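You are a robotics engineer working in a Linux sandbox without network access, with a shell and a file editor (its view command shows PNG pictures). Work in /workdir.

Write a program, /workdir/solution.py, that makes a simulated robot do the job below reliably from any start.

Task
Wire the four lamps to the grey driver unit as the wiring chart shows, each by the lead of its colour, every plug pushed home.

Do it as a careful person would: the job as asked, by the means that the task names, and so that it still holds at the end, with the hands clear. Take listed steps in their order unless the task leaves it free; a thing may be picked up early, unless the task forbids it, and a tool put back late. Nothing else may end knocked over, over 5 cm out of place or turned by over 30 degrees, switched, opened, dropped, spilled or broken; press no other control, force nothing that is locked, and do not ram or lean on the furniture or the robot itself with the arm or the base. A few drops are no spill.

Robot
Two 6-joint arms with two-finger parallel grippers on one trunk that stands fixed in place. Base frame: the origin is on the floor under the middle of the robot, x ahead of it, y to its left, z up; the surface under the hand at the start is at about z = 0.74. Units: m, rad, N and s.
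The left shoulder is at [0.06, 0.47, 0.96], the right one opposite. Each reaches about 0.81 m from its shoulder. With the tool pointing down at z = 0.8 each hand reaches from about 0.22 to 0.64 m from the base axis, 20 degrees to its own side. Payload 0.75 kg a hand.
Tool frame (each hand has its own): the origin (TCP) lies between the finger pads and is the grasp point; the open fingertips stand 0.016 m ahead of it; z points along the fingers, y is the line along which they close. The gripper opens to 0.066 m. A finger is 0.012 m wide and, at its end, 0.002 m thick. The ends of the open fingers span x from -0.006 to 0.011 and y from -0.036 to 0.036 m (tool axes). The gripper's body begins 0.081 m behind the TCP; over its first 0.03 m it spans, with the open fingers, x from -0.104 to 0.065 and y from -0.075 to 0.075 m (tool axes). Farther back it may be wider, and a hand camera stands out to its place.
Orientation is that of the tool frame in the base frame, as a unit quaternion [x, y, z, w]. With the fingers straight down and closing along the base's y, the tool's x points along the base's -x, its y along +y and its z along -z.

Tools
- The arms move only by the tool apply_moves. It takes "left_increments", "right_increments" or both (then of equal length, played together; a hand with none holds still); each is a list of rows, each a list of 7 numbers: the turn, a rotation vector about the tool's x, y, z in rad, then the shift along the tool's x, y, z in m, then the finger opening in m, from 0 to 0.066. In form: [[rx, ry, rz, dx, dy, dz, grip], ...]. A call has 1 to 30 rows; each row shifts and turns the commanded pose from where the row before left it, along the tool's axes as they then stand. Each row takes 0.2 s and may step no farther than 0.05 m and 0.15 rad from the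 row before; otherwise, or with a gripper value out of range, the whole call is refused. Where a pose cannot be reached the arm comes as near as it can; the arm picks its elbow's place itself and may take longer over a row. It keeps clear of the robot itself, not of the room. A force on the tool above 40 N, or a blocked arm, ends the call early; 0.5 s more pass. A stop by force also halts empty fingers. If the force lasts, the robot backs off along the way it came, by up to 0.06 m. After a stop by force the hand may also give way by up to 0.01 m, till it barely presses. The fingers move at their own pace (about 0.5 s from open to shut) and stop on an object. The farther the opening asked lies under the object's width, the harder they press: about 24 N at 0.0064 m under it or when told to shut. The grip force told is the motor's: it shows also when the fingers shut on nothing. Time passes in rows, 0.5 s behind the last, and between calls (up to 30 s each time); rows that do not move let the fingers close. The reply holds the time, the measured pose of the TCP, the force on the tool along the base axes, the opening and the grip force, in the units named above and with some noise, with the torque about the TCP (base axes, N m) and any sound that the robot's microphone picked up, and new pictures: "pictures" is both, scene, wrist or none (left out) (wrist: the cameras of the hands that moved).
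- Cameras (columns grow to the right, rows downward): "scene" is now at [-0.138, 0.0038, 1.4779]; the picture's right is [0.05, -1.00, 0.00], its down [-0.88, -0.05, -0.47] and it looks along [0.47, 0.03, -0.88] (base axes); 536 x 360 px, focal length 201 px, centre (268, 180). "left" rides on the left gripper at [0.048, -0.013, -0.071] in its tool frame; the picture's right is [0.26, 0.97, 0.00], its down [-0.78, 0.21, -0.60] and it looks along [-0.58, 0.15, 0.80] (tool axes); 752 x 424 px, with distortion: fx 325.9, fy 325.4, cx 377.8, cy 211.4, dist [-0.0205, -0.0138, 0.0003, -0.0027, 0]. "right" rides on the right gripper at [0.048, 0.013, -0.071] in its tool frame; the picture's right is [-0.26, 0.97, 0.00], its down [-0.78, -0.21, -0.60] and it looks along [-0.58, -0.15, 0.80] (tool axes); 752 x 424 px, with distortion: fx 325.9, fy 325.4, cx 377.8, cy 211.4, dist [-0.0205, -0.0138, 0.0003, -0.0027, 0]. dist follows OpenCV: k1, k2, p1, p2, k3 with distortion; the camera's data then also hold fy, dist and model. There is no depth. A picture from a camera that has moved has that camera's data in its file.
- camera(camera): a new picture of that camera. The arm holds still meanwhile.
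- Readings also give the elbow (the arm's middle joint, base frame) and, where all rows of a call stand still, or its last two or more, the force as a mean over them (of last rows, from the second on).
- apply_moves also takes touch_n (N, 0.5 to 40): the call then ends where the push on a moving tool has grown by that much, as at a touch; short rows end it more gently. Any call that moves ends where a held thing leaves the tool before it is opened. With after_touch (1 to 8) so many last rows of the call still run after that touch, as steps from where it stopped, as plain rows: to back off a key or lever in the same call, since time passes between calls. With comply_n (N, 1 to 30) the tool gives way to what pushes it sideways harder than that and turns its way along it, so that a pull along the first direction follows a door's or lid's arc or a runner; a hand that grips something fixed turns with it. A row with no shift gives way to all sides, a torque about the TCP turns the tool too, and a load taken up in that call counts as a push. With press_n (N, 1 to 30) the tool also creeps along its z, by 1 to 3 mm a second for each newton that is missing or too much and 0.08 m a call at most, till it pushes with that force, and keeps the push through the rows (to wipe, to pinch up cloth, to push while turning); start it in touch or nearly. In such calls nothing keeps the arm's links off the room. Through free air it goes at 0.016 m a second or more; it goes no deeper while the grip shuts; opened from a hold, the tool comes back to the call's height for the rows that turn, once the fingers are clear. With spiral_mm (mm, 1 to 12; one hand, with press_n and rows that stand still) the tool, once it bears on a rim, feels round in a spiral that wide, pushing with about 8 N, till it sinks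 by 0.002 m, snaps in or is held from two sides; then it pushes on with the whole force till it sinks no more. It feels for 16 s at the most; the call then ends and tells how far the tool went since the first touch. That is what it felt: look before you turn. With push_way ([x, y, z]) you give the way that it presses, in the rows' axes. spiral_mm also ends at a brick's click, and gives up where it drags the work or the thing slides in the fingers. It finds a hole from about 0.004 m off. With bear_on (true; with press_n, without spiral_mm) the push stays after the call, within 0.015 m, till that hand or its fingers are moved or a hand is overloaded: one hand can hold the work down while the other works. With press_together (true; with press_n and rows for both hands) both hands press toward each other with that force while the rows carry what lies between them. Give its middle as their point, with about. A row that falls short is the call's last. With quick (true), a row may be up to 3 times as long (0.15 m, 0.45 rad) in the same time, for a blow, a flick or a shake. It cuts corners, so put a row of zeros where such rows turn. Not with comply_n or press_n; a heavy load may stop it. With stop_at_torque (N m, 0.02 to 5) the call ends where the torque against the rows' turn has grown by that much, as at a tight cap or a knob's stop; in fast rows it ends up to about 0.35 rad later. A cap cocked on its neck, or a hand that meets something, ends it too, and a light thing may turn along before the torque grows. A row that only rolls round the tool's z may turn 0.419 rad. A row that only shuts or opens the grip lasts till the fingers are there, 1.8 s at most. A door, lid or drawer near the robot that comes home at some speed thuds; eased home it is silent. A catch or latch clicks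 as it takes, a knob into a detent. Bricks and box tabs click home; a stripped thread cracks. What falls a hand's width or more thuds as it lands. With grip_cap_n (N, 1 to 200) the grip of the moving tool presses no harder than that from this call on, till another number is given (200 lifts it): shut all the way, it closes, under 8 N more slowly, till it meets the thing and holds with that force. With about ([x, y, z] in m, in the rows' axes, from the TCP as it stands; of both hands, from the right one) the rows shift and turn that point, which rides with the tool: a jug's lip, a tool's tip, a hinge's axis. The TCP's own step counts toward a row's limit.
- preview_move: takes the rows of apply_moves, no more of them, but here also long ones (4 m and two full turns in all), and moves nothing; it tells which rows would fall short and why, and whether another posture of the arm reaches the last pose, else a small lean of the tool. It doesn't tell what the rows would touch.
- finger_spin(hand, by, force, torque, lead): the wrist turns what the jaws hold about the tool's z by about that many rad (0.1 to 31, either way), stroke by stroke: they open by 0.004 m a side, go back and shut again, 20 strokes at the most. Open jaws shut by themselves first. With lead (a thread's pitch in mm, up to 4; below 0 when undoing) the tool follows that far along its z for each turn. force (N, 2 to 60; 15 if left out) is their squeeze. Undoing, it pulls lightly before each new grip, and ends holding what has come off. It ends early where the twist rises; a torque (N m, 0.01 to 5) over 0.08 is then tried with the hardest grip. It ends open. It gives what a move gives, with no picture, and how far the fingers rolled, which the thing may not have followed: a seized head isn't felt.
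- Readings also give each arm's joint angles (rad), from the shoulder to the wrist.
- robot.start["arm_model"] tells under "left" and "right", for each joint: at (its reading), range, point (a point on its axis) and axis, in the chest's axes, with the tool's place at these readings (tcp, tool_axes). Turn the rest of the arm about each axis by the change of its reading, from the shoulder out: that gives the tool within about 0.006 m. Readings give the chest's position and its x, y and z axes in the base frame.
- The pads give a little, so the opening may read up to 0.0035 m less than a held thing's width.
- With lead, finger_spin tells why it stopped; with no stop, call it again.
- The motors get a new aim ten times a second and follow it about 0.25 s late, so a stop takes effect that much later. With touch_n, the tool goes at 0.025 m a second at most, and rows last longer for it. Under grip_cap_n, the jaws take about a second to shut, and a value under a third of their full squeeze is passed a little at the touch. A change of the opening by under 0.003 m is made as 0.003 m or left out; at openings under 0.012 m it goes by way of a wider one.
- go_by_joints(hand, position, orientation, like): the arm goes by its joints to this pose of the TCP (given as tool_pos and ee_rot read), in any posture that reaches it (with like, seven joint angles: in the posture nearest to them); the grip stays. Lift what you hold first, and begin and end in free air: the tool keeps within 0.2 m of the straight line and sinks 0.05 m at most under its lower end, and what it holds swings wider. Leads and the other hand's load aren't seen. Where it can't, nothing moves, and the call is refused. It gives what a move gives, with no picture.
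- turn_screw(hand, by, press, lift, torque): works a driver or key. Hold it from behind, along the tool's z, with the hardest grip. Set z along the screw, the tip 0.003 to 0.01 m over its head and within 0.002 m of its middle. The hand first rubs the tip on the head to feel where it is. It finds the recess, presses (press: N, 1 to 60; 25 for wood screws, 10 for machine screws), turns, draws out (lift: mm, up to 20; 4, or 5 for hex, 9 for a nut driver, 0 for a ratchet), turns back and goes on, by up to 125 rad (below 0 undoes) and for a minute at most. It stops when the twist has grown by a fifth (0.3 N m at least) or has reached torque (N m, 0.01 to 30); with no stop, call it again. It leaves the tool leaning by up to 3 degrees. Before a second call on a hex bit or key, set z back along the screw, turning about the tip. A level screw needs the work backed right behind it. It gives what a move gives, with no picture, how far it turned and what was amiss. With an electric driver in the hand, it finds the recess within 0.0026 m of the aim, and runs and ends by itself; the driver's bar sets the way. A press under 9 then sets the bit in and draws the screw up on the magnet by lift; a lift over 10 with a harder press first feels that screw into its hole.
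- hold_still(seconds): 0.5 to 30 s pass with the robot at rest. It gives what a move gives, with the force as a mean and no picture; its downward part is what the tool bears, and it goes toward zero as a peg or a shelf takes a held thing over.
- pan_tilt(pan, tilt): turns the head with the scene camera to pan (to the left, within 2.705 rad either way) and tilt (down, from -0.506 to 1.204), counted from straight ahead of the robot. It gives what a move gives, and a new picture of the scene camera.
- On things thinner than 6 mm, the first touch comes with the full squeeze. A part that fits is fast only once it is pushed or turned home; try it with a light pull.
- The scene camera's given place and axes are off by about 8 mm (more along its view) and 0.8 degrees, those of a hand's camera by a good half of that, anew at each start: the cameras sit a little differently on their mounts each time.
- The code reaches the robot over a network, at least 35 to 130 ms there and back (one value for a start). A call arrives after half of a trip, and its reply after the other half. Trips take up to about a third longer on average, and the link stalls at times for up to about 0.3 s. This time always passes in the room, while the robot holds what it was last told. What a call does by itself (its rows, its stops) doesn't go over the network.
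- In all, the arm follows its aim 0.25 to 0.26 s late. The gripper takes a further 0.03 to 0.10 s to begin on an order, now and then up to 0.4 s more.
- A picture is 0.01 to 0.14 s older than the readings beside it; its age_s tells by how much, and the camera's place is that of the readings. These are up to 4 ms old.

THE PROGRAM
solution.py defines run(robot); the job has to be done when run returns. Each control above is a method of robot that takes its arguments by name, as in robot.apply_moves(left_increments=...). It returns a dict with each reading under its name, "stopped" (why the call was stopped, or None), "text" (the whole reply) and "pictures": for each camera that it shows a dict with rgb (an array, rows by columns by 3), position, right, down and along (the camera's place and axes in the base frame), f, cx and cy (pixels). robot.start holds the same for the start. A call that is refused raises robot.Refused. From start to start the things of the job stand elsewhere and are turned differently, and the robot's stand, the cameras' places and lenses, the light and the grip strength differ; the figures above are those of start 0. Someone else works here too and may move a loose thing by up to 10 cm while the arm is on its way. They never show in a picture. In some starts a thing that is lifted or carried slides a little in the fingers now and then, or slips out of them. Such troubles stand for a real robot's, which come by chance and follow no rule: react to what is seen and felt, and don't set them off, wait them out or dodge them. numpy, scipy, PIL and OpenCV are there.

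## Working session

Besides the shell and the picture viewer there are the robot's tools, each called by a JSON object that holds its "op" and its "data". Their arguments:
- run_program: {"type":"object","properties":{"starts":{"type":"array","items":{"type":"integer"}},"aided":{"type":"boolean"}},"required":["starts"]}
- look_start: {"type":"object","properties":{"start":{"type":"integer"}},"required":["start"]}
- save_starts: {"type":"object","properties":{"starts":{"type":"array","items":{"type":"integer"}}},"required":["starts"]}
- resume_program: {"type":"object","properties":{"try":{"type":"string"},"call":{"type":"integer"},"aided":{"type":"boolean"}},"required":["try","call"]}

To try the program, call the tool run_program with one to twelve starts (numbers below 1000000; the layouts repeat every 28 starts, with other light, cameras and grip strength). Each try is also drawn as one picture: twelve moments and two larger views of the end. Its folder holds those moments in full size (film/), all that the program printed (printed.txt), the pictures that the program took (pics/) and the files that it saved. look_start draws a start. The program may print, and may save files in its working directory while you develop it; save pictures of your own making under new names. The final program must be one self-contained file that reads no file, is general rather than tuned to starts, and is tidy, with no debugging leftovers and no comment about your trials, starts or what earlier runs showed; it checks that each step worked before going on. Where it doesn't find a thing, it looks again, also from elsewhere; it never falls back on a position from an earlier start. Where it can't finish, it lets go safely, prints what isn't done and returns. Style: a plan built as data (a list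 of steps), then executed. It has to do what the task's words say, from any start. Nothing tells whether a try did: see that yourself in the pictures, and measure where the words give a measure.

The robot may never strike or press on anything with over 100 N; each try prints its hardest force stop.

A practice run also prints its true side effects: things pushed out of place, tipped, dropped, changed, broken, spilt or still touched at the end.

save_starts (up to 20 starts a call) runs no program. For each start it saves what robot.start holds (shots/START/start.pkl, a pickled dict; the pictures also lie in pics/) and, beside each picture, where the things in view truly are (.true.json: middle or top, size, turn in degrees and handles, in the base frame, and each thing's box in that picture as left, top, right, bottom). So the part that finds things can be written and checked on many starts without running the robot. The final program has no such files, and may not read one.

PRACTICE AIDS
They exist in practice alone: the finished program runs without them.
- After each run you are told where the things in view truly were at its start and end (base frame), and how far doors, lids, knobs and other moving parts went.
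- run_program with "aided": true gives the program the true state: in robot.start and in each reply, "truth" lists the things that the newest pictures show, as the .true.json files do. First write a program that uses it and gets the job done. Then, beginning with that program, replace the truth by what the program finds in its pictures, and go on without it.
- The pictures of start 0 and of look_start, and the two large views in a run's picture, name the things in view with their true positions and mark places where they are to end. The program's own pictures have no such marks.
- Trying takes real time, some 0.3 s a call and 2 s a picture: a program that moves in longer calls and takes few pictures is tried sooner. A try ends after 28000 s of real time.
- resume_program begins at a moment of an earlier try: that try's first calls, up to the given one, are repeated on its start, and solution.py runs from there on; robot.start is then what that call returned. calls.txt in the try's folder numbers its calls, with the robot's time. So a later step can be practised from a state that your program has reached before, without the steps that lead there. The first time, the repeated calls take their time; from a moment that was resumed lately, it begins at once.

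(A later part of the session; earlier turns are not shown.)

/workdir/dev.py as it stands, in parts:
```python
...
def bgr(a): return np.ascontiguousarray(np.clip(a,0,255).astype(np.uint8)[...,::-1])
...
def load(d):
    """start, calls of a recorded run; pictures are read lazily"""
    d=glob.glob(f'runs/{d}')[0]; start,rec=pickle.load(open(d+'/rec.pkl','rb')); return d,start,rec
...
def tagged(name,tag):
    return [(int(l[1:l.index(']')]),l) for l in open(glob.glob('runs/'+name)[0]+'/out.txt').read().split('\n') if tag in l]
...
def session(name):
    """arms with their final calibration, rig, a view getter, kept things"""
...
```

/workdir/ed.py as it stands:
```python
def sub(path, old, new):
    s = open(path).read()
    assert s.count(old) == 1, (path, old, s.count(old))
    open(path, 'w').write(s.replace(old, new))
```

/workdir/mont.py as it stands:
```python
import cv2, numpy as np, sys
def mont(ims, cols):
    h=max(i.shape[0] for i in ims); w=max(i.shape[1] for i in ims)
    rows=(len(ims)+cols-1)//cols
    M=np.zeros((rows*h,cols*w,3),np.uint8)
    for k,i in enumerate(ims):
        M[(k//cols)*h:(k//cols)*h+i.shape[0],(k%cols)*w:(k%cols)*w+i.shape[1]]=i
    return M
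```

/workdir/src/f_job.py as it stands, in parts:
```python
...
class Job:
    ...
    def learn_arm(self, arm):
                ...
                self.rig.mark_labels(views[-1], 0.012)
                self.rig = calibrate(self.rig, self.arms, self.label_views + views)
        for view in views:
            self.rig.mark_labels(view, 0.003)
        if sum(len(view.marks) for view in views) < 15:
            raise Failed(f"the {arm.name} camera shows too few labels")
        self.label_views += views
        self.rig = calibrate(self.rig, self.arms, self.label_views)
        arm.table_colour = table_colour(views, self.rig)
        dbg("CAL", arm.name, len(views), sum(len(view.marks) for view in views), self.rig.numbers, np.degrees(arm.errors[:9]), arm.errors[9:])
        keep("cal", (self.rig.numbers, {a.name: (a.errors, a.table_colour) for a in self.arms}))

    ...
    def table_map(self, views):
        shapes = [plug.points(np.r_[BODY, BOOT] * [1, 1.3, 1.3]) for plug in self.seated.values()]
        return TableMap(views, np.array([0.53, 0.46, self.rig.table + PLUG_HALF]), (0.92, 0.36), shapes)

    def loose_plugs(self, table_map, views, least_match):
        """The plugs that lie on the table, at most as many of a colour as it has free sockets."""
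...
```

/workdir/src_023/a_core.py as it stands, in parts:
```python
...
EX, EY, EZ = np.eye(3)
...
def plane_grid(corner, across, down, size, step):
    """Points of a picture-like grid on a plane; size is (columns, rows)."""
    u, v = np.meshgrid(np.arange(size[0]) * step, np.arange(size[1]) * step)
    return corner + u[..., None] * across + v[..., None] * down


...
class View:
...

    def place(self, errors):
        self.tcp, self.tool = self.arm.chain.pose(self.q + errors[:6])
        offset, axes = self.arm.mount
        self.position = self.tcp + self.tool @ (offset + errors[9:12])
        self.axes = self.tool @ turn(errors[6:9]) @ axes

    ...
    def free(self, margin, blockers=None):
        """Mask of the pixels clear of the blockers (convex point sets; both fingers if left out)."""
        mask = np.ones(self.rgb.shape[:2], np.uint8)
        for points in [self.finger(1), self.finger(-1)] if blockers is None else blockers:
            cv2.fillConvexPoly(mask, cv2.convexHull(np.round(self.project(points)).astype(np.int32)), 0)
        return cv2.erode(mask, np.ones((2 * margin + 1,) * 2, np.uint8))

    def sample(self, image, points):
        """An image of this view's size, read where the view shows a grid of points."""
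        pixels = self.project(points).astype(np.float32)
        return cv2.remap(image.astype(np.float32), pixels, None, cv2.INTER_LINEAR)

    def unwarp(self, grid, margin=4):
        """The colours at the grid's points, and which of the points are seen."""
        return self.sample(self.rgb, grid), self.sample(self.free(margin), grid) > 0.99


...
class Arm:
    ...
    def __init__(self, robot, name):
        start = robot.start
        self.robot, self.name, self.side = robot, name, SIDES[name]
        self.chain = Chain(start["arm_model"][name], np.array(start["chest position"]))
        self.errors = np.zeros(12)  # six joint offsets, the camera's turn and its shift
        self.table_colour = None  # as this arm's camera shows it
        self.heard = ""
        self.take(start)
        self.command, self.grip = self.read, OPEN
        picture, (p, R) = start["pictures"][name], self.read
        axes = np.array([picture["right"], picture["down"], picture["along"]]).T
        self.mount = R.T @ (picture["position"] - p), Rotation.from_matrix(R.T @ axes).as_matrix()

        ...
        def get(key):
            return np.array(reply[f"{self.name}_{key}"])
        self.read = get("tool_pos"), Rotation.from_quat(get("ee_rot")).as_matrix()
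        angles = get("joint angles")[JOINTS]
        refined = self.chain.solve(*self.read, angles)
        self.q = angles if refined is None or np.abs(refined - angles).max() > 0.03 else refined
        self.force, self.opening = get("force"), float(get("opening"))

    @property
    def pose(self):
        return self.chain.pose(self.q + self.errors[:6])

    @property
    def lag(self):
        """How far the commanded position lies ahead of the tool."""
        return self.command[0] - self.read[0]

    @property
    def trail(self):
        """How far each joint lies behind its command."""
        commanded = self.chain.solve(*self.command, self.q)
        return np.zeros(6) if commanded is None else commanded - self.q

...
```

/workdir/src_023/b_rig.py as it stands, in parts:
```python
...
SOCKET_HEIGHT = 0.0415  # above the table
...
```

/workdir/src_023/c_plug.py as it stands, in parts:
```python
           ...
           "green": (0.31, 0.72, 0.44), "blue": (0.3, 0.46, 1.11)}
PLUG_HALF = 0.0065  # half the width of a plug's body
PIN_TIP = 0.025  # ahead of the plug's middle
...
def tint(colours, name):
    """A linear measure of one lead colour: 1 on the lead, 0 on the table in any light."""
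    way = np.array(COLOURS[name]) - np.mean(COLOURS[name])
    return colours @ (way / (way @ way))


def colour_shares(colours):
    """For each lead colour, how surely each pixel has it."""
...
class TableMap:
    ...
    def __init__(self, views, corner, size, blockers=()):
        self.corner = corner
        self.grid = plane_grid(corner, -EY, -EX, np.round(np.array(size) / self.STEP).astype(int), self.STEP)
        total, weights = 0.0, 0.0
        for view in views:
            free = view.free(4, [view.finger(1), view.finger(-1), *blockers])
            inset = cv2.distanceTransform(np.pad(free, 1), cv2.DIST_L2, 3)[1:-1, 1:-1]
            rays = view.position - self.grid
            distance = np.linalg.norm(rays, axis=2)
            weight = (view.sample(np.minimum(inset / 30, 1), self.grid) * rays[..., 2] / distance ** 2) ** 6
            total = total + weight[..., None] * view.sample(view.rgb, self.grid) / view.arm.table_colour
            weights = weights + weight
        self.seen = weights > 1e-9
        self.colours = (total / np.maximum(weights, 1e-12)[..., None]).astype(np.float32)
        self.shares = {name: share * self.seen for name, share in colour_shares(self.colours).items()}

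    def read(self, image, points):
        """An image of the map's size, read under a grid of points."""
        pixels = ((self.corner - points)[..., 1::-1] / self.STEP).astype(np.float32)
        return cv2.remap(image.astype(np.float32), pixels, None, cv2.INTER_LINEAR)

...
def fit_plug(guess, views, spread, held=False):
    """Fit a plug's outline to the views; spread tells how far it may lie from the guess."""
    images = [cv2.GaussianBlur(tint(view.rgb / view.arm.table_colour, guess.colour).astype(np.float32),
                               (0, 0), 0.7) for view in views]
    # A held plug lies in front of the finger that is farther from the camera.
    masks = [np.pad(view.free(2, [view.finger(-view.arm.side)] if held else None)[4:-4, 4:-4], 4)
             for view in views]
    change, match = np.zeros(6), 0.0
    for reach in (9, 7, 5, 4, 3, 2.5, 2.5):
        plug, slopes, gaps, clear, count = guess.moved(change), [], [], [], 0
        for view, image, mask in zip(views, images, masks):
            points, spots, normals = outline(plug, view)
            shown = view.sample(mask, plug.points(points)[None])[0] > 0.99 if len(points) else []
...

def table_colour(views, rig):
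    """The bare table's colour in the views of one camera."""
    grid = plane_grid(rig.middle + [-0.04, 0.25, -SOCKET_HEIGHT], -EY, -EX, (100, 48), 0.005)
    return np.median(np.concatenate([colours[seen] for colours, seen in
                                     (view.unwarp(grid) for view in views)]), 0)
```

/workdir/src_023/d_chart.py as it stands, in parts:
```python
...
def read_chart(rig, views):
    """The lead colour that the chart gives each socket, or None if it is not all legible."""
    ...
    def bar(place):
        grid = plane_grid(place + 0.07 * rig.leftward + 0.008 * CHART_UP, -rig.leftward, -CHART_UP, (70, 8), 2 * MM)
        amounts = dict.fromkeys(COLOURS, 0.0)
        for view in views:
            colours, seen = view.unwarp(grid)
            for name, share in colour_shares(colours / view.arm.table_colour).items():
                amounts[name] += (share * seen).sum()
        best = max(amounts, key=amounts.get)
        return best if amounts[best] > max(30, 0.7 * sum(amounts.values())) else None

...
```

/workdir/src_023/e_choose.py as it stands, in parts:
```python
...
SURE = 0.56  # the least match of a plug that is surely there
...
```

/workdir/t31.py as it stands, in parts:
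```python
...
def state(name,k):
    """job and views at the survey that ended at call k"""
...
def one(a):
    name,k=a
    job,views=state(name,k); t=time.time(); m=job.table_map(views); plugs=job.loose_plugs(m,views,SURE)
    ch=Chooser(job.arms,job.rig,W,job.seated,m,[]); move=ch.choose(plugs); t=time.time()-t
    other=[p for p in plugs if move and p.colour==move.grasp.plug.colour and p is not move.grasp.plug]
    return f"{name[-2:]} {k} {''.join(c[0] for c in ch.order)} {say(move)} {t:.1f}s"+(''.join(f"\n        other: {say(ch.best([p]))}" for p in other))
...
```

```bash
cd /workdir && sed -n 60,120p dev.py; cat t31.py
```

```text
    u=v.project(plug.middle); s=326*half/np.linalg.norm(plug.middle-v.position); k=s/(size[0]/2); o=u+[s,s*size[1]/size[0]]
    im=cv2.warpAffine(bgr(v.rgb*gain),np.array([[-k,0,o[0]],[0,-k,o[1]]]),size,flags=cv2.INTER_CUBIC|cv2.WARP_INVERSE_MAP)
    if draw:
        for p in outline(plug,v)[1]: cv2.circle(im,tuple(np.round((o-p)/k).astype(int)),0,(255,255,255),-1)
        cv2.drawMarker(im,tuple(np.round((o-v.project(plug.tip))/k).astype(int)),(255,0,255),0,7)
    return im
def trace(name,lo,hi):
    d,start,rec=load(name); rb=types.SimpleNamespace(start=start); A={h:Arm(rb,h) for h in SIDES}
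    for i,(n,kw,r) in enumerate(rec[:hi]):
        for h,a in A.items():
            rows=kw.get(h+'_increments')
            if not rows: continue
            p,R=a.command
            for row in rows: p=p+R@np.array(row[3:6]); R=R@turn(row[:3])
            a.command=p,R; a.take(r)
            if i+1>=lo: print(i+1,h[0],len(rows),r['clock'],'cmd',(p*1e3).round(1),'lag',((a.command[0]-a.read[0])*1e3).round(1),'rot',np.degrees(turn_vector(R@a.read[1].T)).round(1),'dq',np.degrees(a.chain.solve(p,R,a.q)-a.q).round(1),'F',a.force,a.opening,r['stopped'] or '',[l for l in r['text'].split('\n') if l.startswith('heard') or 'reach' in l] or '')
            if r['stopped'] or 'out of reach' in r['text']: a.command=a.read
def session(name):
    """arms with their final calibration, rig, a view getter, kept things"""
    d,start,rec=load(name); rb=types.SimpleNamespace(start=start); A={h:Arm(rb,h) for h in SIDES}
    kept=pickle.load(open(d+'/kept.pkl','rb')); n,E=[k for k in kept if k[1]=='cal'][-1][2]
    for h in A: A[h].errors,A[h].table_colour=E[h]
    def view(k):
        r=reply(d,rec,k-1); h=list(r['pictures'])[0]; A[h].take(r); return View(A[h],r['pictures'][h])
    return A,Rig(n),view,[(k,t,Plug(*x) if t!='cal' and isinstance(x,tuple) and len(x)==4 else x) for k,t,x in kept]
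from dev import *
import time
from multiprocessing import Pool
prog.dbg=lambda *a:None
W={'A':'red','2':'red','B':'yellow','3':'yellow','C':'blue','1':'blue','D':'green','4':'green'}
def state(name,k):
    """job and views at the survey that ended at call k"""
    A,rig,view,kept=session(name); d,start,rec=load(name)
    job=Job(types.SimpleNamespace(start=start)); job.arms=list(A.values()); job.rig=rig; job.wiring=W
    seats=dict(tagged(name,' SEAT ')); last=max([kk for kk,t,x in kept if kk<k and t in('cal','seat','held','hover')])
    for kk,t,x in kept:
        if t=='seat' and kk<k:
            s=seats[kk].split()[2]; job.seated.pop(s,None)
            if x.match>0.45: job.seated[s]=x
    return job,[view(i+1) for i in range(last,k) if rec[i][2]['pictures']]
def say(move):
    if not move: return 'none'
    g=move.grasp
    return f"{g.plug.colour} {g.plug.middle[:2]} {g.plug.heading:.0f} {g.arm.name} t{g.tilt} r{g.roll} w{g.twist:.0f} spot{(g.spot*1e3).round()} -> {move.socket} {move.goal.middle[:2]} {move.goal.heading:.0f} cost {g.cost:.1f} {move.cost:.1f}"
def one(a):
    name,k=a
    job,views=state(name,k); t=time.time(); m=job.table_map(views); plugs=job.loose_plugs(m,views,SURE)
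    ch=Chooser(job.arms,job.rig,W,job.seated,m,[]); move=ch.choose(plugs); t=time.time()-t
    other=[p for p in plugs if move and p.colour==move.grasp.plug.colour and p is not move.grasp.plug]
    return f"{name[-2:]} {k} {''.join(c[0] for c in ch.order)} {say(move)} {t:.1f}s"+(''.join(f"\n        other: {say(ch.best([p]))}" for p in other))
if __name__=='__main__':
    jobs=[(d[5:],tagged(d[5:],' FITS ')[0][0]) for d in sorted(glob.glob('runs/01[89]*')) if tagged(d[5:],' FITS ')]+[('019_start38',tagged('019_start38',' FITS ')[-1][0])]
    for l in Pool(2).map(one,jobs): print(l)
```

```bash
cd /workdir && cat > t35.py <<'E'
from t31 import *
def f(name):
    A,rig,view,kept=session(name); d,start,rec=load(name); last=[k for k,t,x in kept if t=='cal'][-1]
    V=[view(i+1) for i in range(last) if rec[i][2]['pictures']]; out=[]
    for h,a in A.items():
        vs=[v for v in V if v.arm is a]
        grid=plane_grid(rig.middle+0.045*rig.leftward+0.008*EZ,-rig.leftward,-EZ,(30,6),0.003)
        face=np.median(np.concatenate([c[s] for c,s in (v.unwarp(grid) for v in vs)]),0)
        fing=np.median(np.concatenate([v.rgb[v.free(0)==0][::7] for v in vs]),0)
        out.append((name[-2:],h,a.table_colour,face,fing,face.mean()/a.table_colour.mean(),fing.mean()/a.table_colour.mean()))
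    return out
if __name__=='__main__':
    R=sum(Pool(2).map(f,[d[5:] for d in sorted(glob.glob('runs/02[23]*'))]),[])
    for r in R:
        if r[0] in('73','88','61'): print(*[np.round(x,2) if not isinstance(x,str) else x for x in r])
    print(np.percentile([r[5] for r in R],[0,10,50,90,97]),np.percentile([r[6] for r in R],[0,10,50,90,97]))
    print(np.percentile([r[3].mean() for r in R],[0,10,50,90,97]),np.percentile([r[4].mean() for r in R],[0,10,50,90,97]))
E
python t35.py
```

```text
61 left [148.53 129.56 102.12] [62.69 59.69 55.34] [33. 30. 26.] 0.47 0.23
61 right [199.12 169.71 131.72] [83.96 77.53 69.63] [44. 38. 32.] 0.46 0.23
73 left [148.84 135.75 111.37] [66.11 65.73 63.22] [31. 30. 27.] 0.49 0.22
73 right [254.74 254.75 254.7 ] [214.33 217.86 214.16] [113. 111. 104.] 0.85 0.43
88 left [178.51 153.93 123.5 ] [77.57 72.8  67.89] [43. 38. 33.] 0.48 0.25
88 right [139.69 127.57 105.54] [59.1  58.75 55.99] [29. 28. 25.] 0.47 0.22
[0.44  0.461 0.479 0.509 0.547] [0.2   0.213 0.227 0.247 0.255]
[52.368 58.254 64.941 72.781 75.762] [24.    27.333 30.5   33.767 38.   ]
```

```bash
cd /workdir && python - <<'E'
from ed import sub
sub('src/a_core.py','''        self.table_colour = None  # as this arm's camera shows it
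''','''        self.table_colour, self.gamma = None, 1.0  # what evens out the colours of this arm's camera
''')
sub('src/a_core.py','''    def place(self, errors):
        self.tcp''','''    @property
    def colours(self):
        """The picture with the bare table's colour as 1."""
        return (self.rgb / self.arm.table_colour).astype(np.float32) ** self.arm.gamma

    def place(self, errors):
        self.tcp''')
sub('src/c_plug.py','view.sample(view.rgb, self.grid) / view.arm.table_colour','view.sample(view.colours, self.grid)')
sub('src/c_plug.py','''    images = [cv2.GaussianBlur(tint(view.rgb / view.arm.table_colour, guess.colour).astype(np.float32),
                               (0, 0), 0.7) for view in views]
''','''    images = [cv2.GaussianBlur(tint(view.colours, guess.colour).astype(np.float32), (0, 0), 0.7) for view in views]
''')
s=open('src/c_plug.py').read(); i=s.index('def table_colour')
s=s[:i]+'''def colour_balance(views, rig):
    """The bare table's colour in one camera's views, and a gamma that undoes the paling of an overexposed one."""
    def median(grid):
        return np.median(np.concatenate([colours[seen] for colours, seen in (view.unwarp(grid) for view in views)]), 0)

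    table = median(plane_grid(rig.middle + [-0.04, 0.25, -SOCKET_HEIGHT], -EY, -EX, (100, 48), 0.005))
    driver = median(plane_grid(rig.middle + 0.045 * rig.leftward + 0.008 * EZ, -rig.leftward, -EZ, (30, 6), 0.003))
    excess = np.clip(driver.mean() / DRIVER_SHADE / 255, 1.0, 2.2)
    return table, float(np.log(LEAD_SHADE) / np.log(LEAD_SHADE * excess))
'''
open('src/c_plug.py','w').write(s)
sub('src/c_plug.py','''PLUG_HALF = 0.0065''','''DRIVER_SHADE, LEAD_SHADE = 0.48, 0.33  # the driver's face and a lead's darkest channel, likewise
PLUG_HALF = 0.0065''')
sub('src/d_chart.py','''            colours, seen = view.unwarp(grid)
            for name, share in colour_shares(colours / view.arm.table_colour).items():
                amounts[name] += (share * seen).sum()
''','''            for name, share in colour_shares(view.sample(view.colours, grid)).items():
                amounts[name] += (share * view.unwarp(grid)[1]).sum()
''')
sub('src/f_job.py','arm.table_colour = table_colour(views, self.rig)','arm.table_colour, arm.gamma = colour_balance(views, self.rig)')
E
cat > t36.py <<'E'
from t31 import *
def f(a):
    name,k,gain,gam=a
    A,rig,view,kept=session(name); d,start,rec=load(name); last=[kk for kk,t,x in kept if t=='cal'][-1]
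    job,views=state(name,k); views=views[-4:]
    V=[view(i+1) for i in range(last) if rec[i][2]['pictures']]
    for v in V+views:
        if gain>1: v.rgb=np.clip(v.rgb*gain,0,255).astype(np.uint8)
    for arm in job.arms:
        arm.table_colour,arm.gamma=colour_balance([v for v in V if v.arm.name==arm.name],rig)
        if not gam: arm.gamma=1.0
        A[arm.name].table_colour,A[arm.name].gamma=arm.table_colour,arm.gamma
    m=job.table_map(views); plugs=job.loose_plugs(m,views,SURE)
    im=np.ascontiguousarray(np.clip(m.colours*175,0,255).astype(np.uint8)[...,::-1]); P=lambda p: tuple(np.round((m.corner-p)[1::-1]/m.STEP).astype(int).tolist())
    for p in plugs: cv2.circle(im,P(p.tip),3,(255,0,255),-1)
    sh=np.max(list(m.shares.values()),0); im=np.concatenate([im,bgr(np.repeat(sh[...,None]*255,3,2))])
    return f"{name[-2:]} {k} gain {gain} {[round(x.gamma,2) for x in job.arms]} chart {read_chart(rig,V)==W} "+' '.join(f'{p.colour[0]}{p.match:.2f}' for p in plugs),im[:,60:-60]
if __name__=='__main__':
    ks=sorted({k for k,_ in tagged('023_start73',' FITS ')}); k2=tagged('023_start80',' FITS ')[0][0]
    J=[('023_start73',ks[0],1,1),('023_start73',ks[1],1,1),('023_start73',ks[-2],1,1)]+[('023_start80',k2,g,1) for g in (1,1.6,2,2.5,3,3.8)]
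    R=Pool(2).map(f,J)
    for l,_ in R: print(l)
    cv2.imwrite('v/a.png',mont([r[1] for r in R],3))
E
python t36.py
```

```text
Still running in the background as job /tmp/bash_jobs.1000/dfbe2e9a30ea (pid 7878).
```

View /workdir/v/a.png

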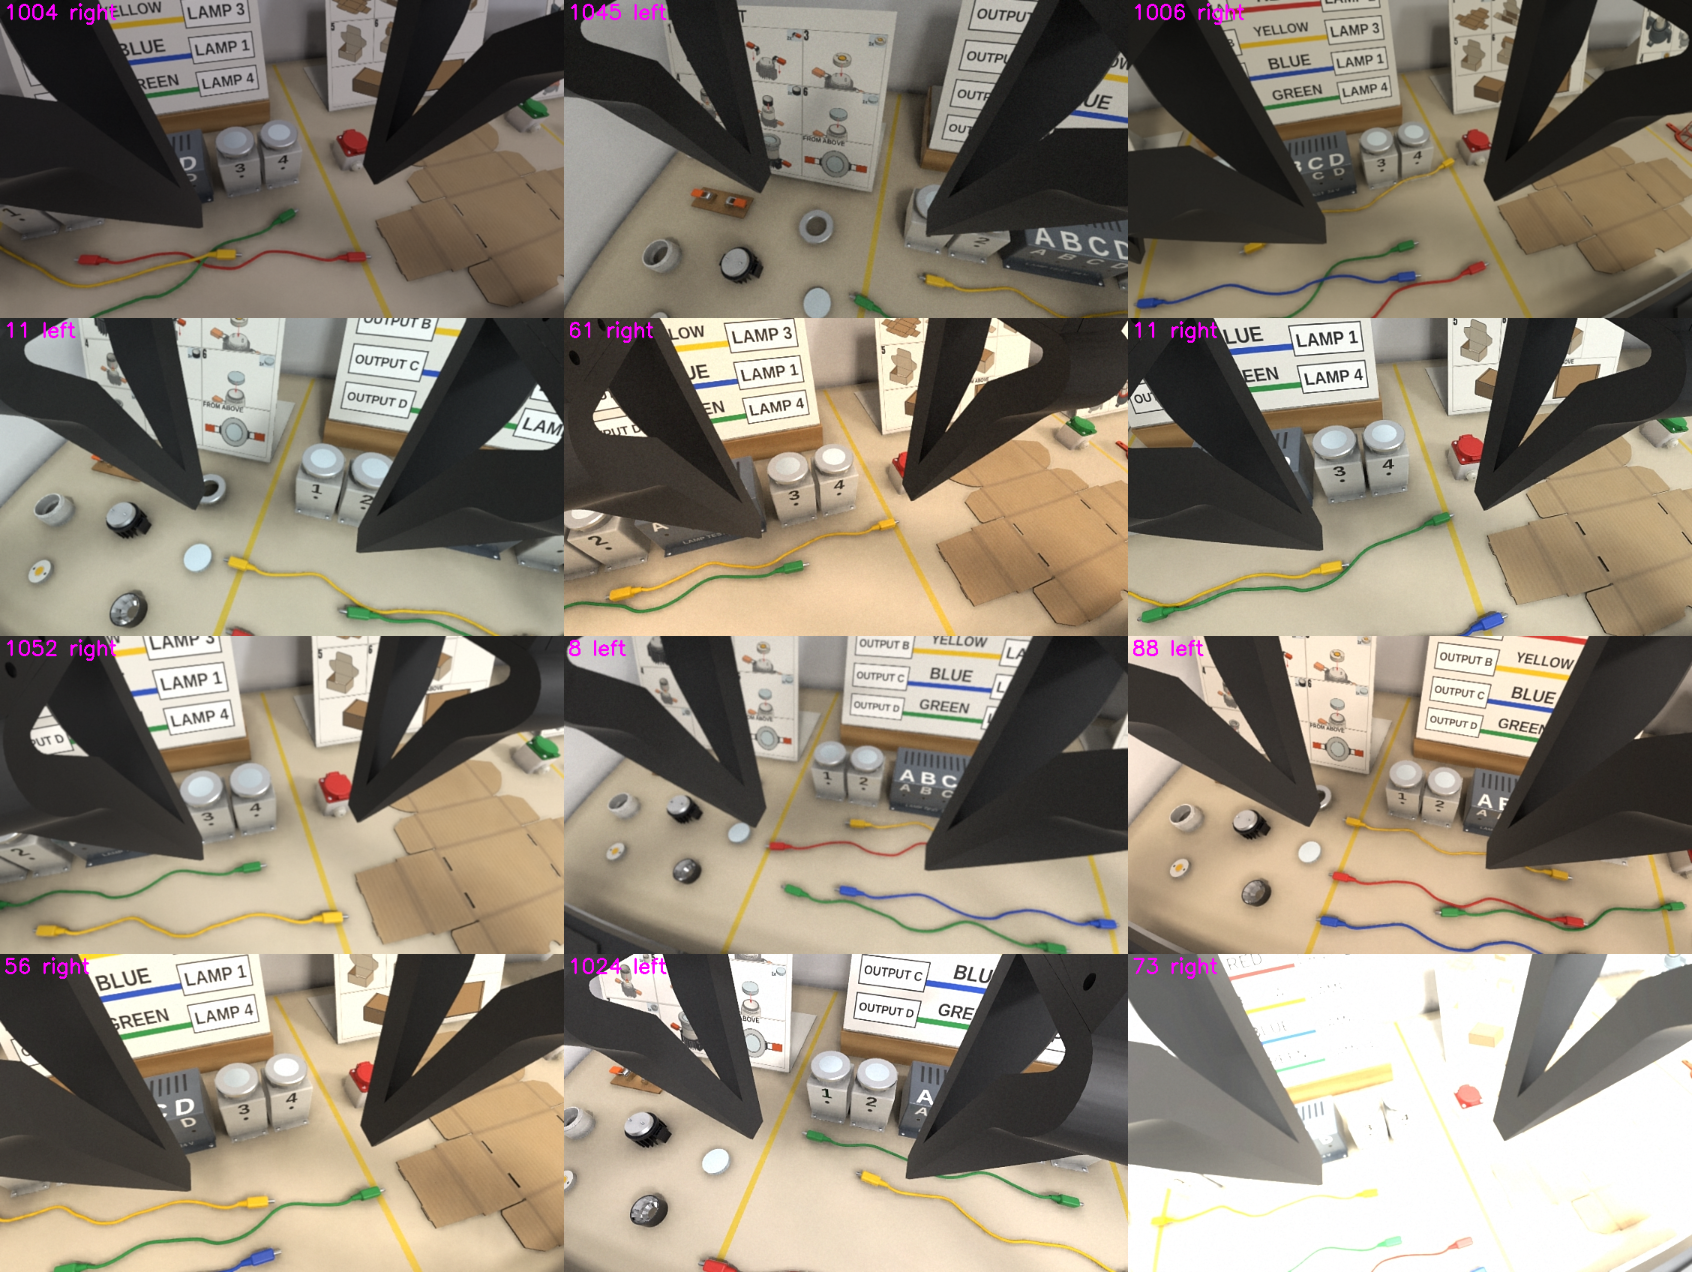

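```bash
cd /workdir && cat /tmp/bash_jobs.1000/dfbe2e9a30ea/std*; ps aux --sort=-%cpu | head -6; free -m; nproc
```

```text
USER       PID %CPU %MEM    VSZ   RSS TTY      STAT START   TIME COMMAND
root         1  0.3  0.3  63580 12300 ?        S<Ll 09:02   1:58 /process_api --firecracker-init --addr 0.0.0.0:2024 --max-ws-buffer-size 32768 --block-local-connections --log-vsock-port 5002 --control-vsock-port 5001 --listen-vsock-port 2024 --tcp-readiness-only --auth-required
root      7910  0.1  0.0      0     0 ?        I    18:15   0:00 [kdamond.0]
               total        used        free      shared  buff/cache   available
Mem:            3984         529        3532          13          93        3455
Swap:              0           0           0
2
```

```bash
cd /workdir && kill -- -$(cat /tmp/bash_jobs.1000/dfbe2e9a30ea/pid); sed -i 's/R=Pool(2).map(f,J)/R=[]\n    for j in J: R.append(f(j)); print(R[-1][0],flush=True)/; /for l,_ in R: print/d' t36.py && timeout 400 python t36.py
```

```text
73 63 gain 1 [1.0, 2.04] chart True r0.97 r0.77 y0.99 y0.97 g0.98 g0.92 b0.92
73 105 gain 1 [1.0, 2.04] chart True r0.91 r0.76 y0.97 g0.95 g0.89 b0.89
73 429 gain 1 [1.0, 2.04] chart True y0.99
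80 63 gain 1 [1.0, 1.0] chart True r0.99 r0.98 y0.99 y0.96 g0.99 g0.95 b0.98 b0.86
80 63 gain 1.6 [1.0, 1.0] chart True r0.98 r0.98 y0.97 y0.97 g0.99 g0.96 b0.98 b0.86bash:  7941 Killed                     timeout 400 python t36.py
```

```bash
cd /workdir && sed -i 's/plugs=job.loose_plugs(m,views,SURE)/big=max(s.sum() for s in m.shares.values()); print(big,[a.table_colour for a in job.arms]); plugs=job.loose_plugs(m,views,SURE) if big<20000 else []/' t36.py && timeout 500 python t36.py
```

```text
1280.9949 [array([148.879, 135.788, 111.457], dtype=float32), array([254.736, 254.75 , 254.695], dtype=float32)]
73 63 gain 1 [1.0, 2.04] chart True r0.97 r0.77 y0.99 y0.97 g0.98 g0.92 b0.92
1198.4719 [array([148.879, 135.788, 111.457], dtype=float32), array([254.736, 254.75 , 254.695], dtype=float32)]
73 105 gain 1 [1.0, 2.04] chart True r0.91 r0.76 y0.97 g0.95 g0.89 b0.89
1169.991 [array([148.879, 135.788, 111.457], dtype=float32), array([254.736, 254.75 , 254.695], dtype=float32)]
73 429 gain 1 [1.0, 2.04] chart True y0.99
1955.7201 [array([135.083, 125.578, 104.273], dtype=float32), array([147.049, 134.008, 110.332], dtype=float32)]
80 63 gain 1 [1.0, 1.0] chart True r0.99 r0.98 y0.99 y0.96 g0.99 g0.95 b0.98 b0.86
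1903.4514 [array([215.843, 200.601, 166.493], dtype=float32), array([234.844, 213.985, 176.215], dtype=float32)]
80 63 gain 1.6 [1.0, 1.0] chart True r0.98 r0.98 y0.97 y0.97 g0.99 g0.96 b0.98 b0.86
86022.01 [array([ 59.957,  80.84 , 189.578], dtype=float32), array([ 61.273,  52.188, 205.309], dtype=float32)]
80 63 gain 2 [1.0, 1.01] chart False 
1784.1628 [array([255., 255., 255.], dtype=float32), array([255., 255., 255.], dtype=float32)]
80 63 gain 2.5 [1.24, 1.27] chart False r0.98 r0.92 y0.87 y0.84 g0.98 g0.95 b0.85
48681.69 [array([155.891, 137.117,  97.557], dtype=float32), array([177.248, 154.531,  95.022], dtype=float32)]
80 63 gain 3 [1.55, 1.6] chart False 
1398.5647 [array([255., 255., 255.], dtype=float32), array([255., 255., 255.], dtype=float32)]
80 63 gain 3.8 [2.33, 2.45] chart False r0.96 y0.71 y0.67 g0.92
```

View /workdir/v/a.png

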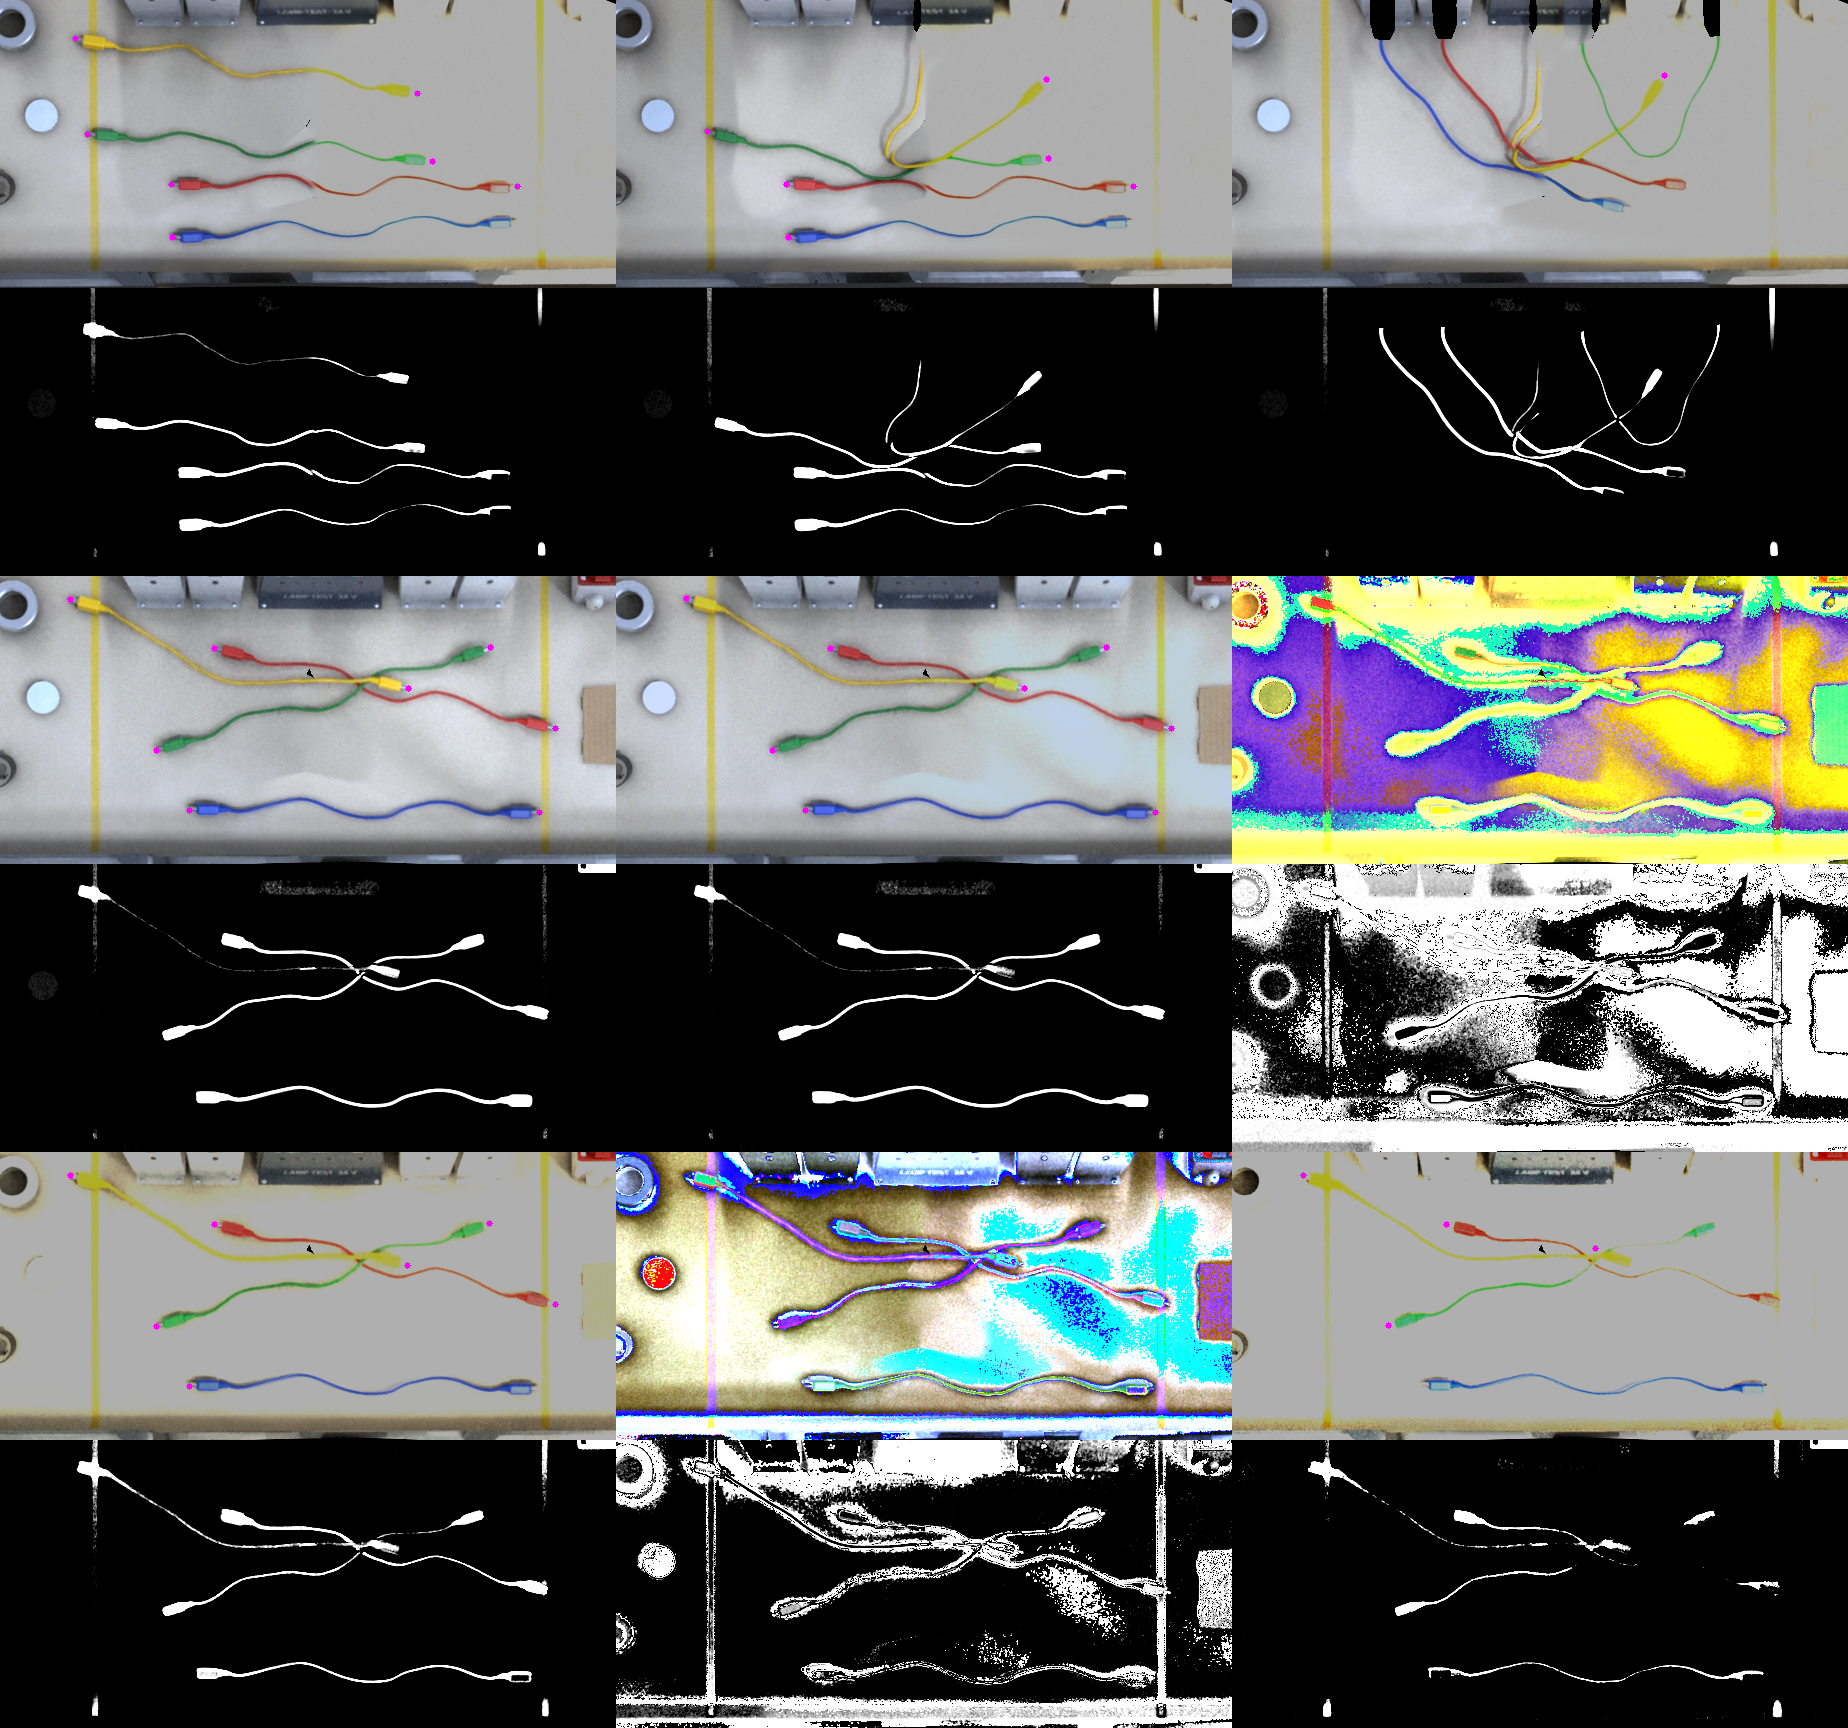

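```bash
cd /workdir && python - <<'E'
from ed import sub
sub('src/c_plug.py',"0.48, 0.33  # the driver's face and a lead's darkest channel, likewise","0.48, 0.45  # the driver's face and the darkest channel of a plug's top, likewise")
sub('src/c_plug.py','1.0, 2.2)','1.0, 1.8)')
sub('t36.py','v.rgb*gain','v.rgb*float(gain)')
sub('t36.py',"[('023_start73',ks[0],1,1),('023_start73',ks[1],1,1),('023_start73',ks[-2],1,1)]+[('023_start80',k2,g,1) for g in (1,1.6,2,2.5,3,3.8)]","[('023_start73',k,1,1) for k in ks[:2]+ks[-4:-3]+ks[-2:]]+[('023_start80',k2,g,1) for g in (2,2.5,3,3.6)]")
sub('t36.py',"print(big,[a.table_colour for a in job.arms]); ","")
sub('t36.py',"views=views[-4:]","views=views[-4:] if len(views)%12<8 and len(views)%12 else views[-12:]")
E
timeout 500 python t36.py
```

```text
73 63 gain 1 [1.0, 3.43] chart True r0.97 r0.77 y0.99 y0.99 g0.98 g0.93 b0.92
73 105 gain 1 [1.0, 3.43] chart True r0.91 r0.76 y0.98 g0.95 g0.89 b0.89
73 383 gain 1 [1.0, 3.43] chart True r0.83 y0.92
73 429 gain 1 [1.0, 3.43] chart True r0.88 y0.98
73 446 gain 1 [1.0, 3.43] chart True r0.76 y0.81
80 63 gain 2 [1.0, 1.02] chart True r0.99 r0.96 y0.93 y0.92 g0.99 g0.95 b0.98 b0.84
80 63 gain 2.5 [1.37, 1.42] chart False r0.98 r0.92 y0.87 y0.84 g0.98 g0.94 b0.96 b0.86
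80 63 gain 3 [2.0, 2.12] chart False r0.98 r0.88 y0.86 y0.70 g0.99 g0.90 b0.96 b0.83
80 63 gain 3.6 [3.65, 3.79] chart False r0.98 r0.89 y0.84 y0.60 g0.96 g0.69 b0.91
```

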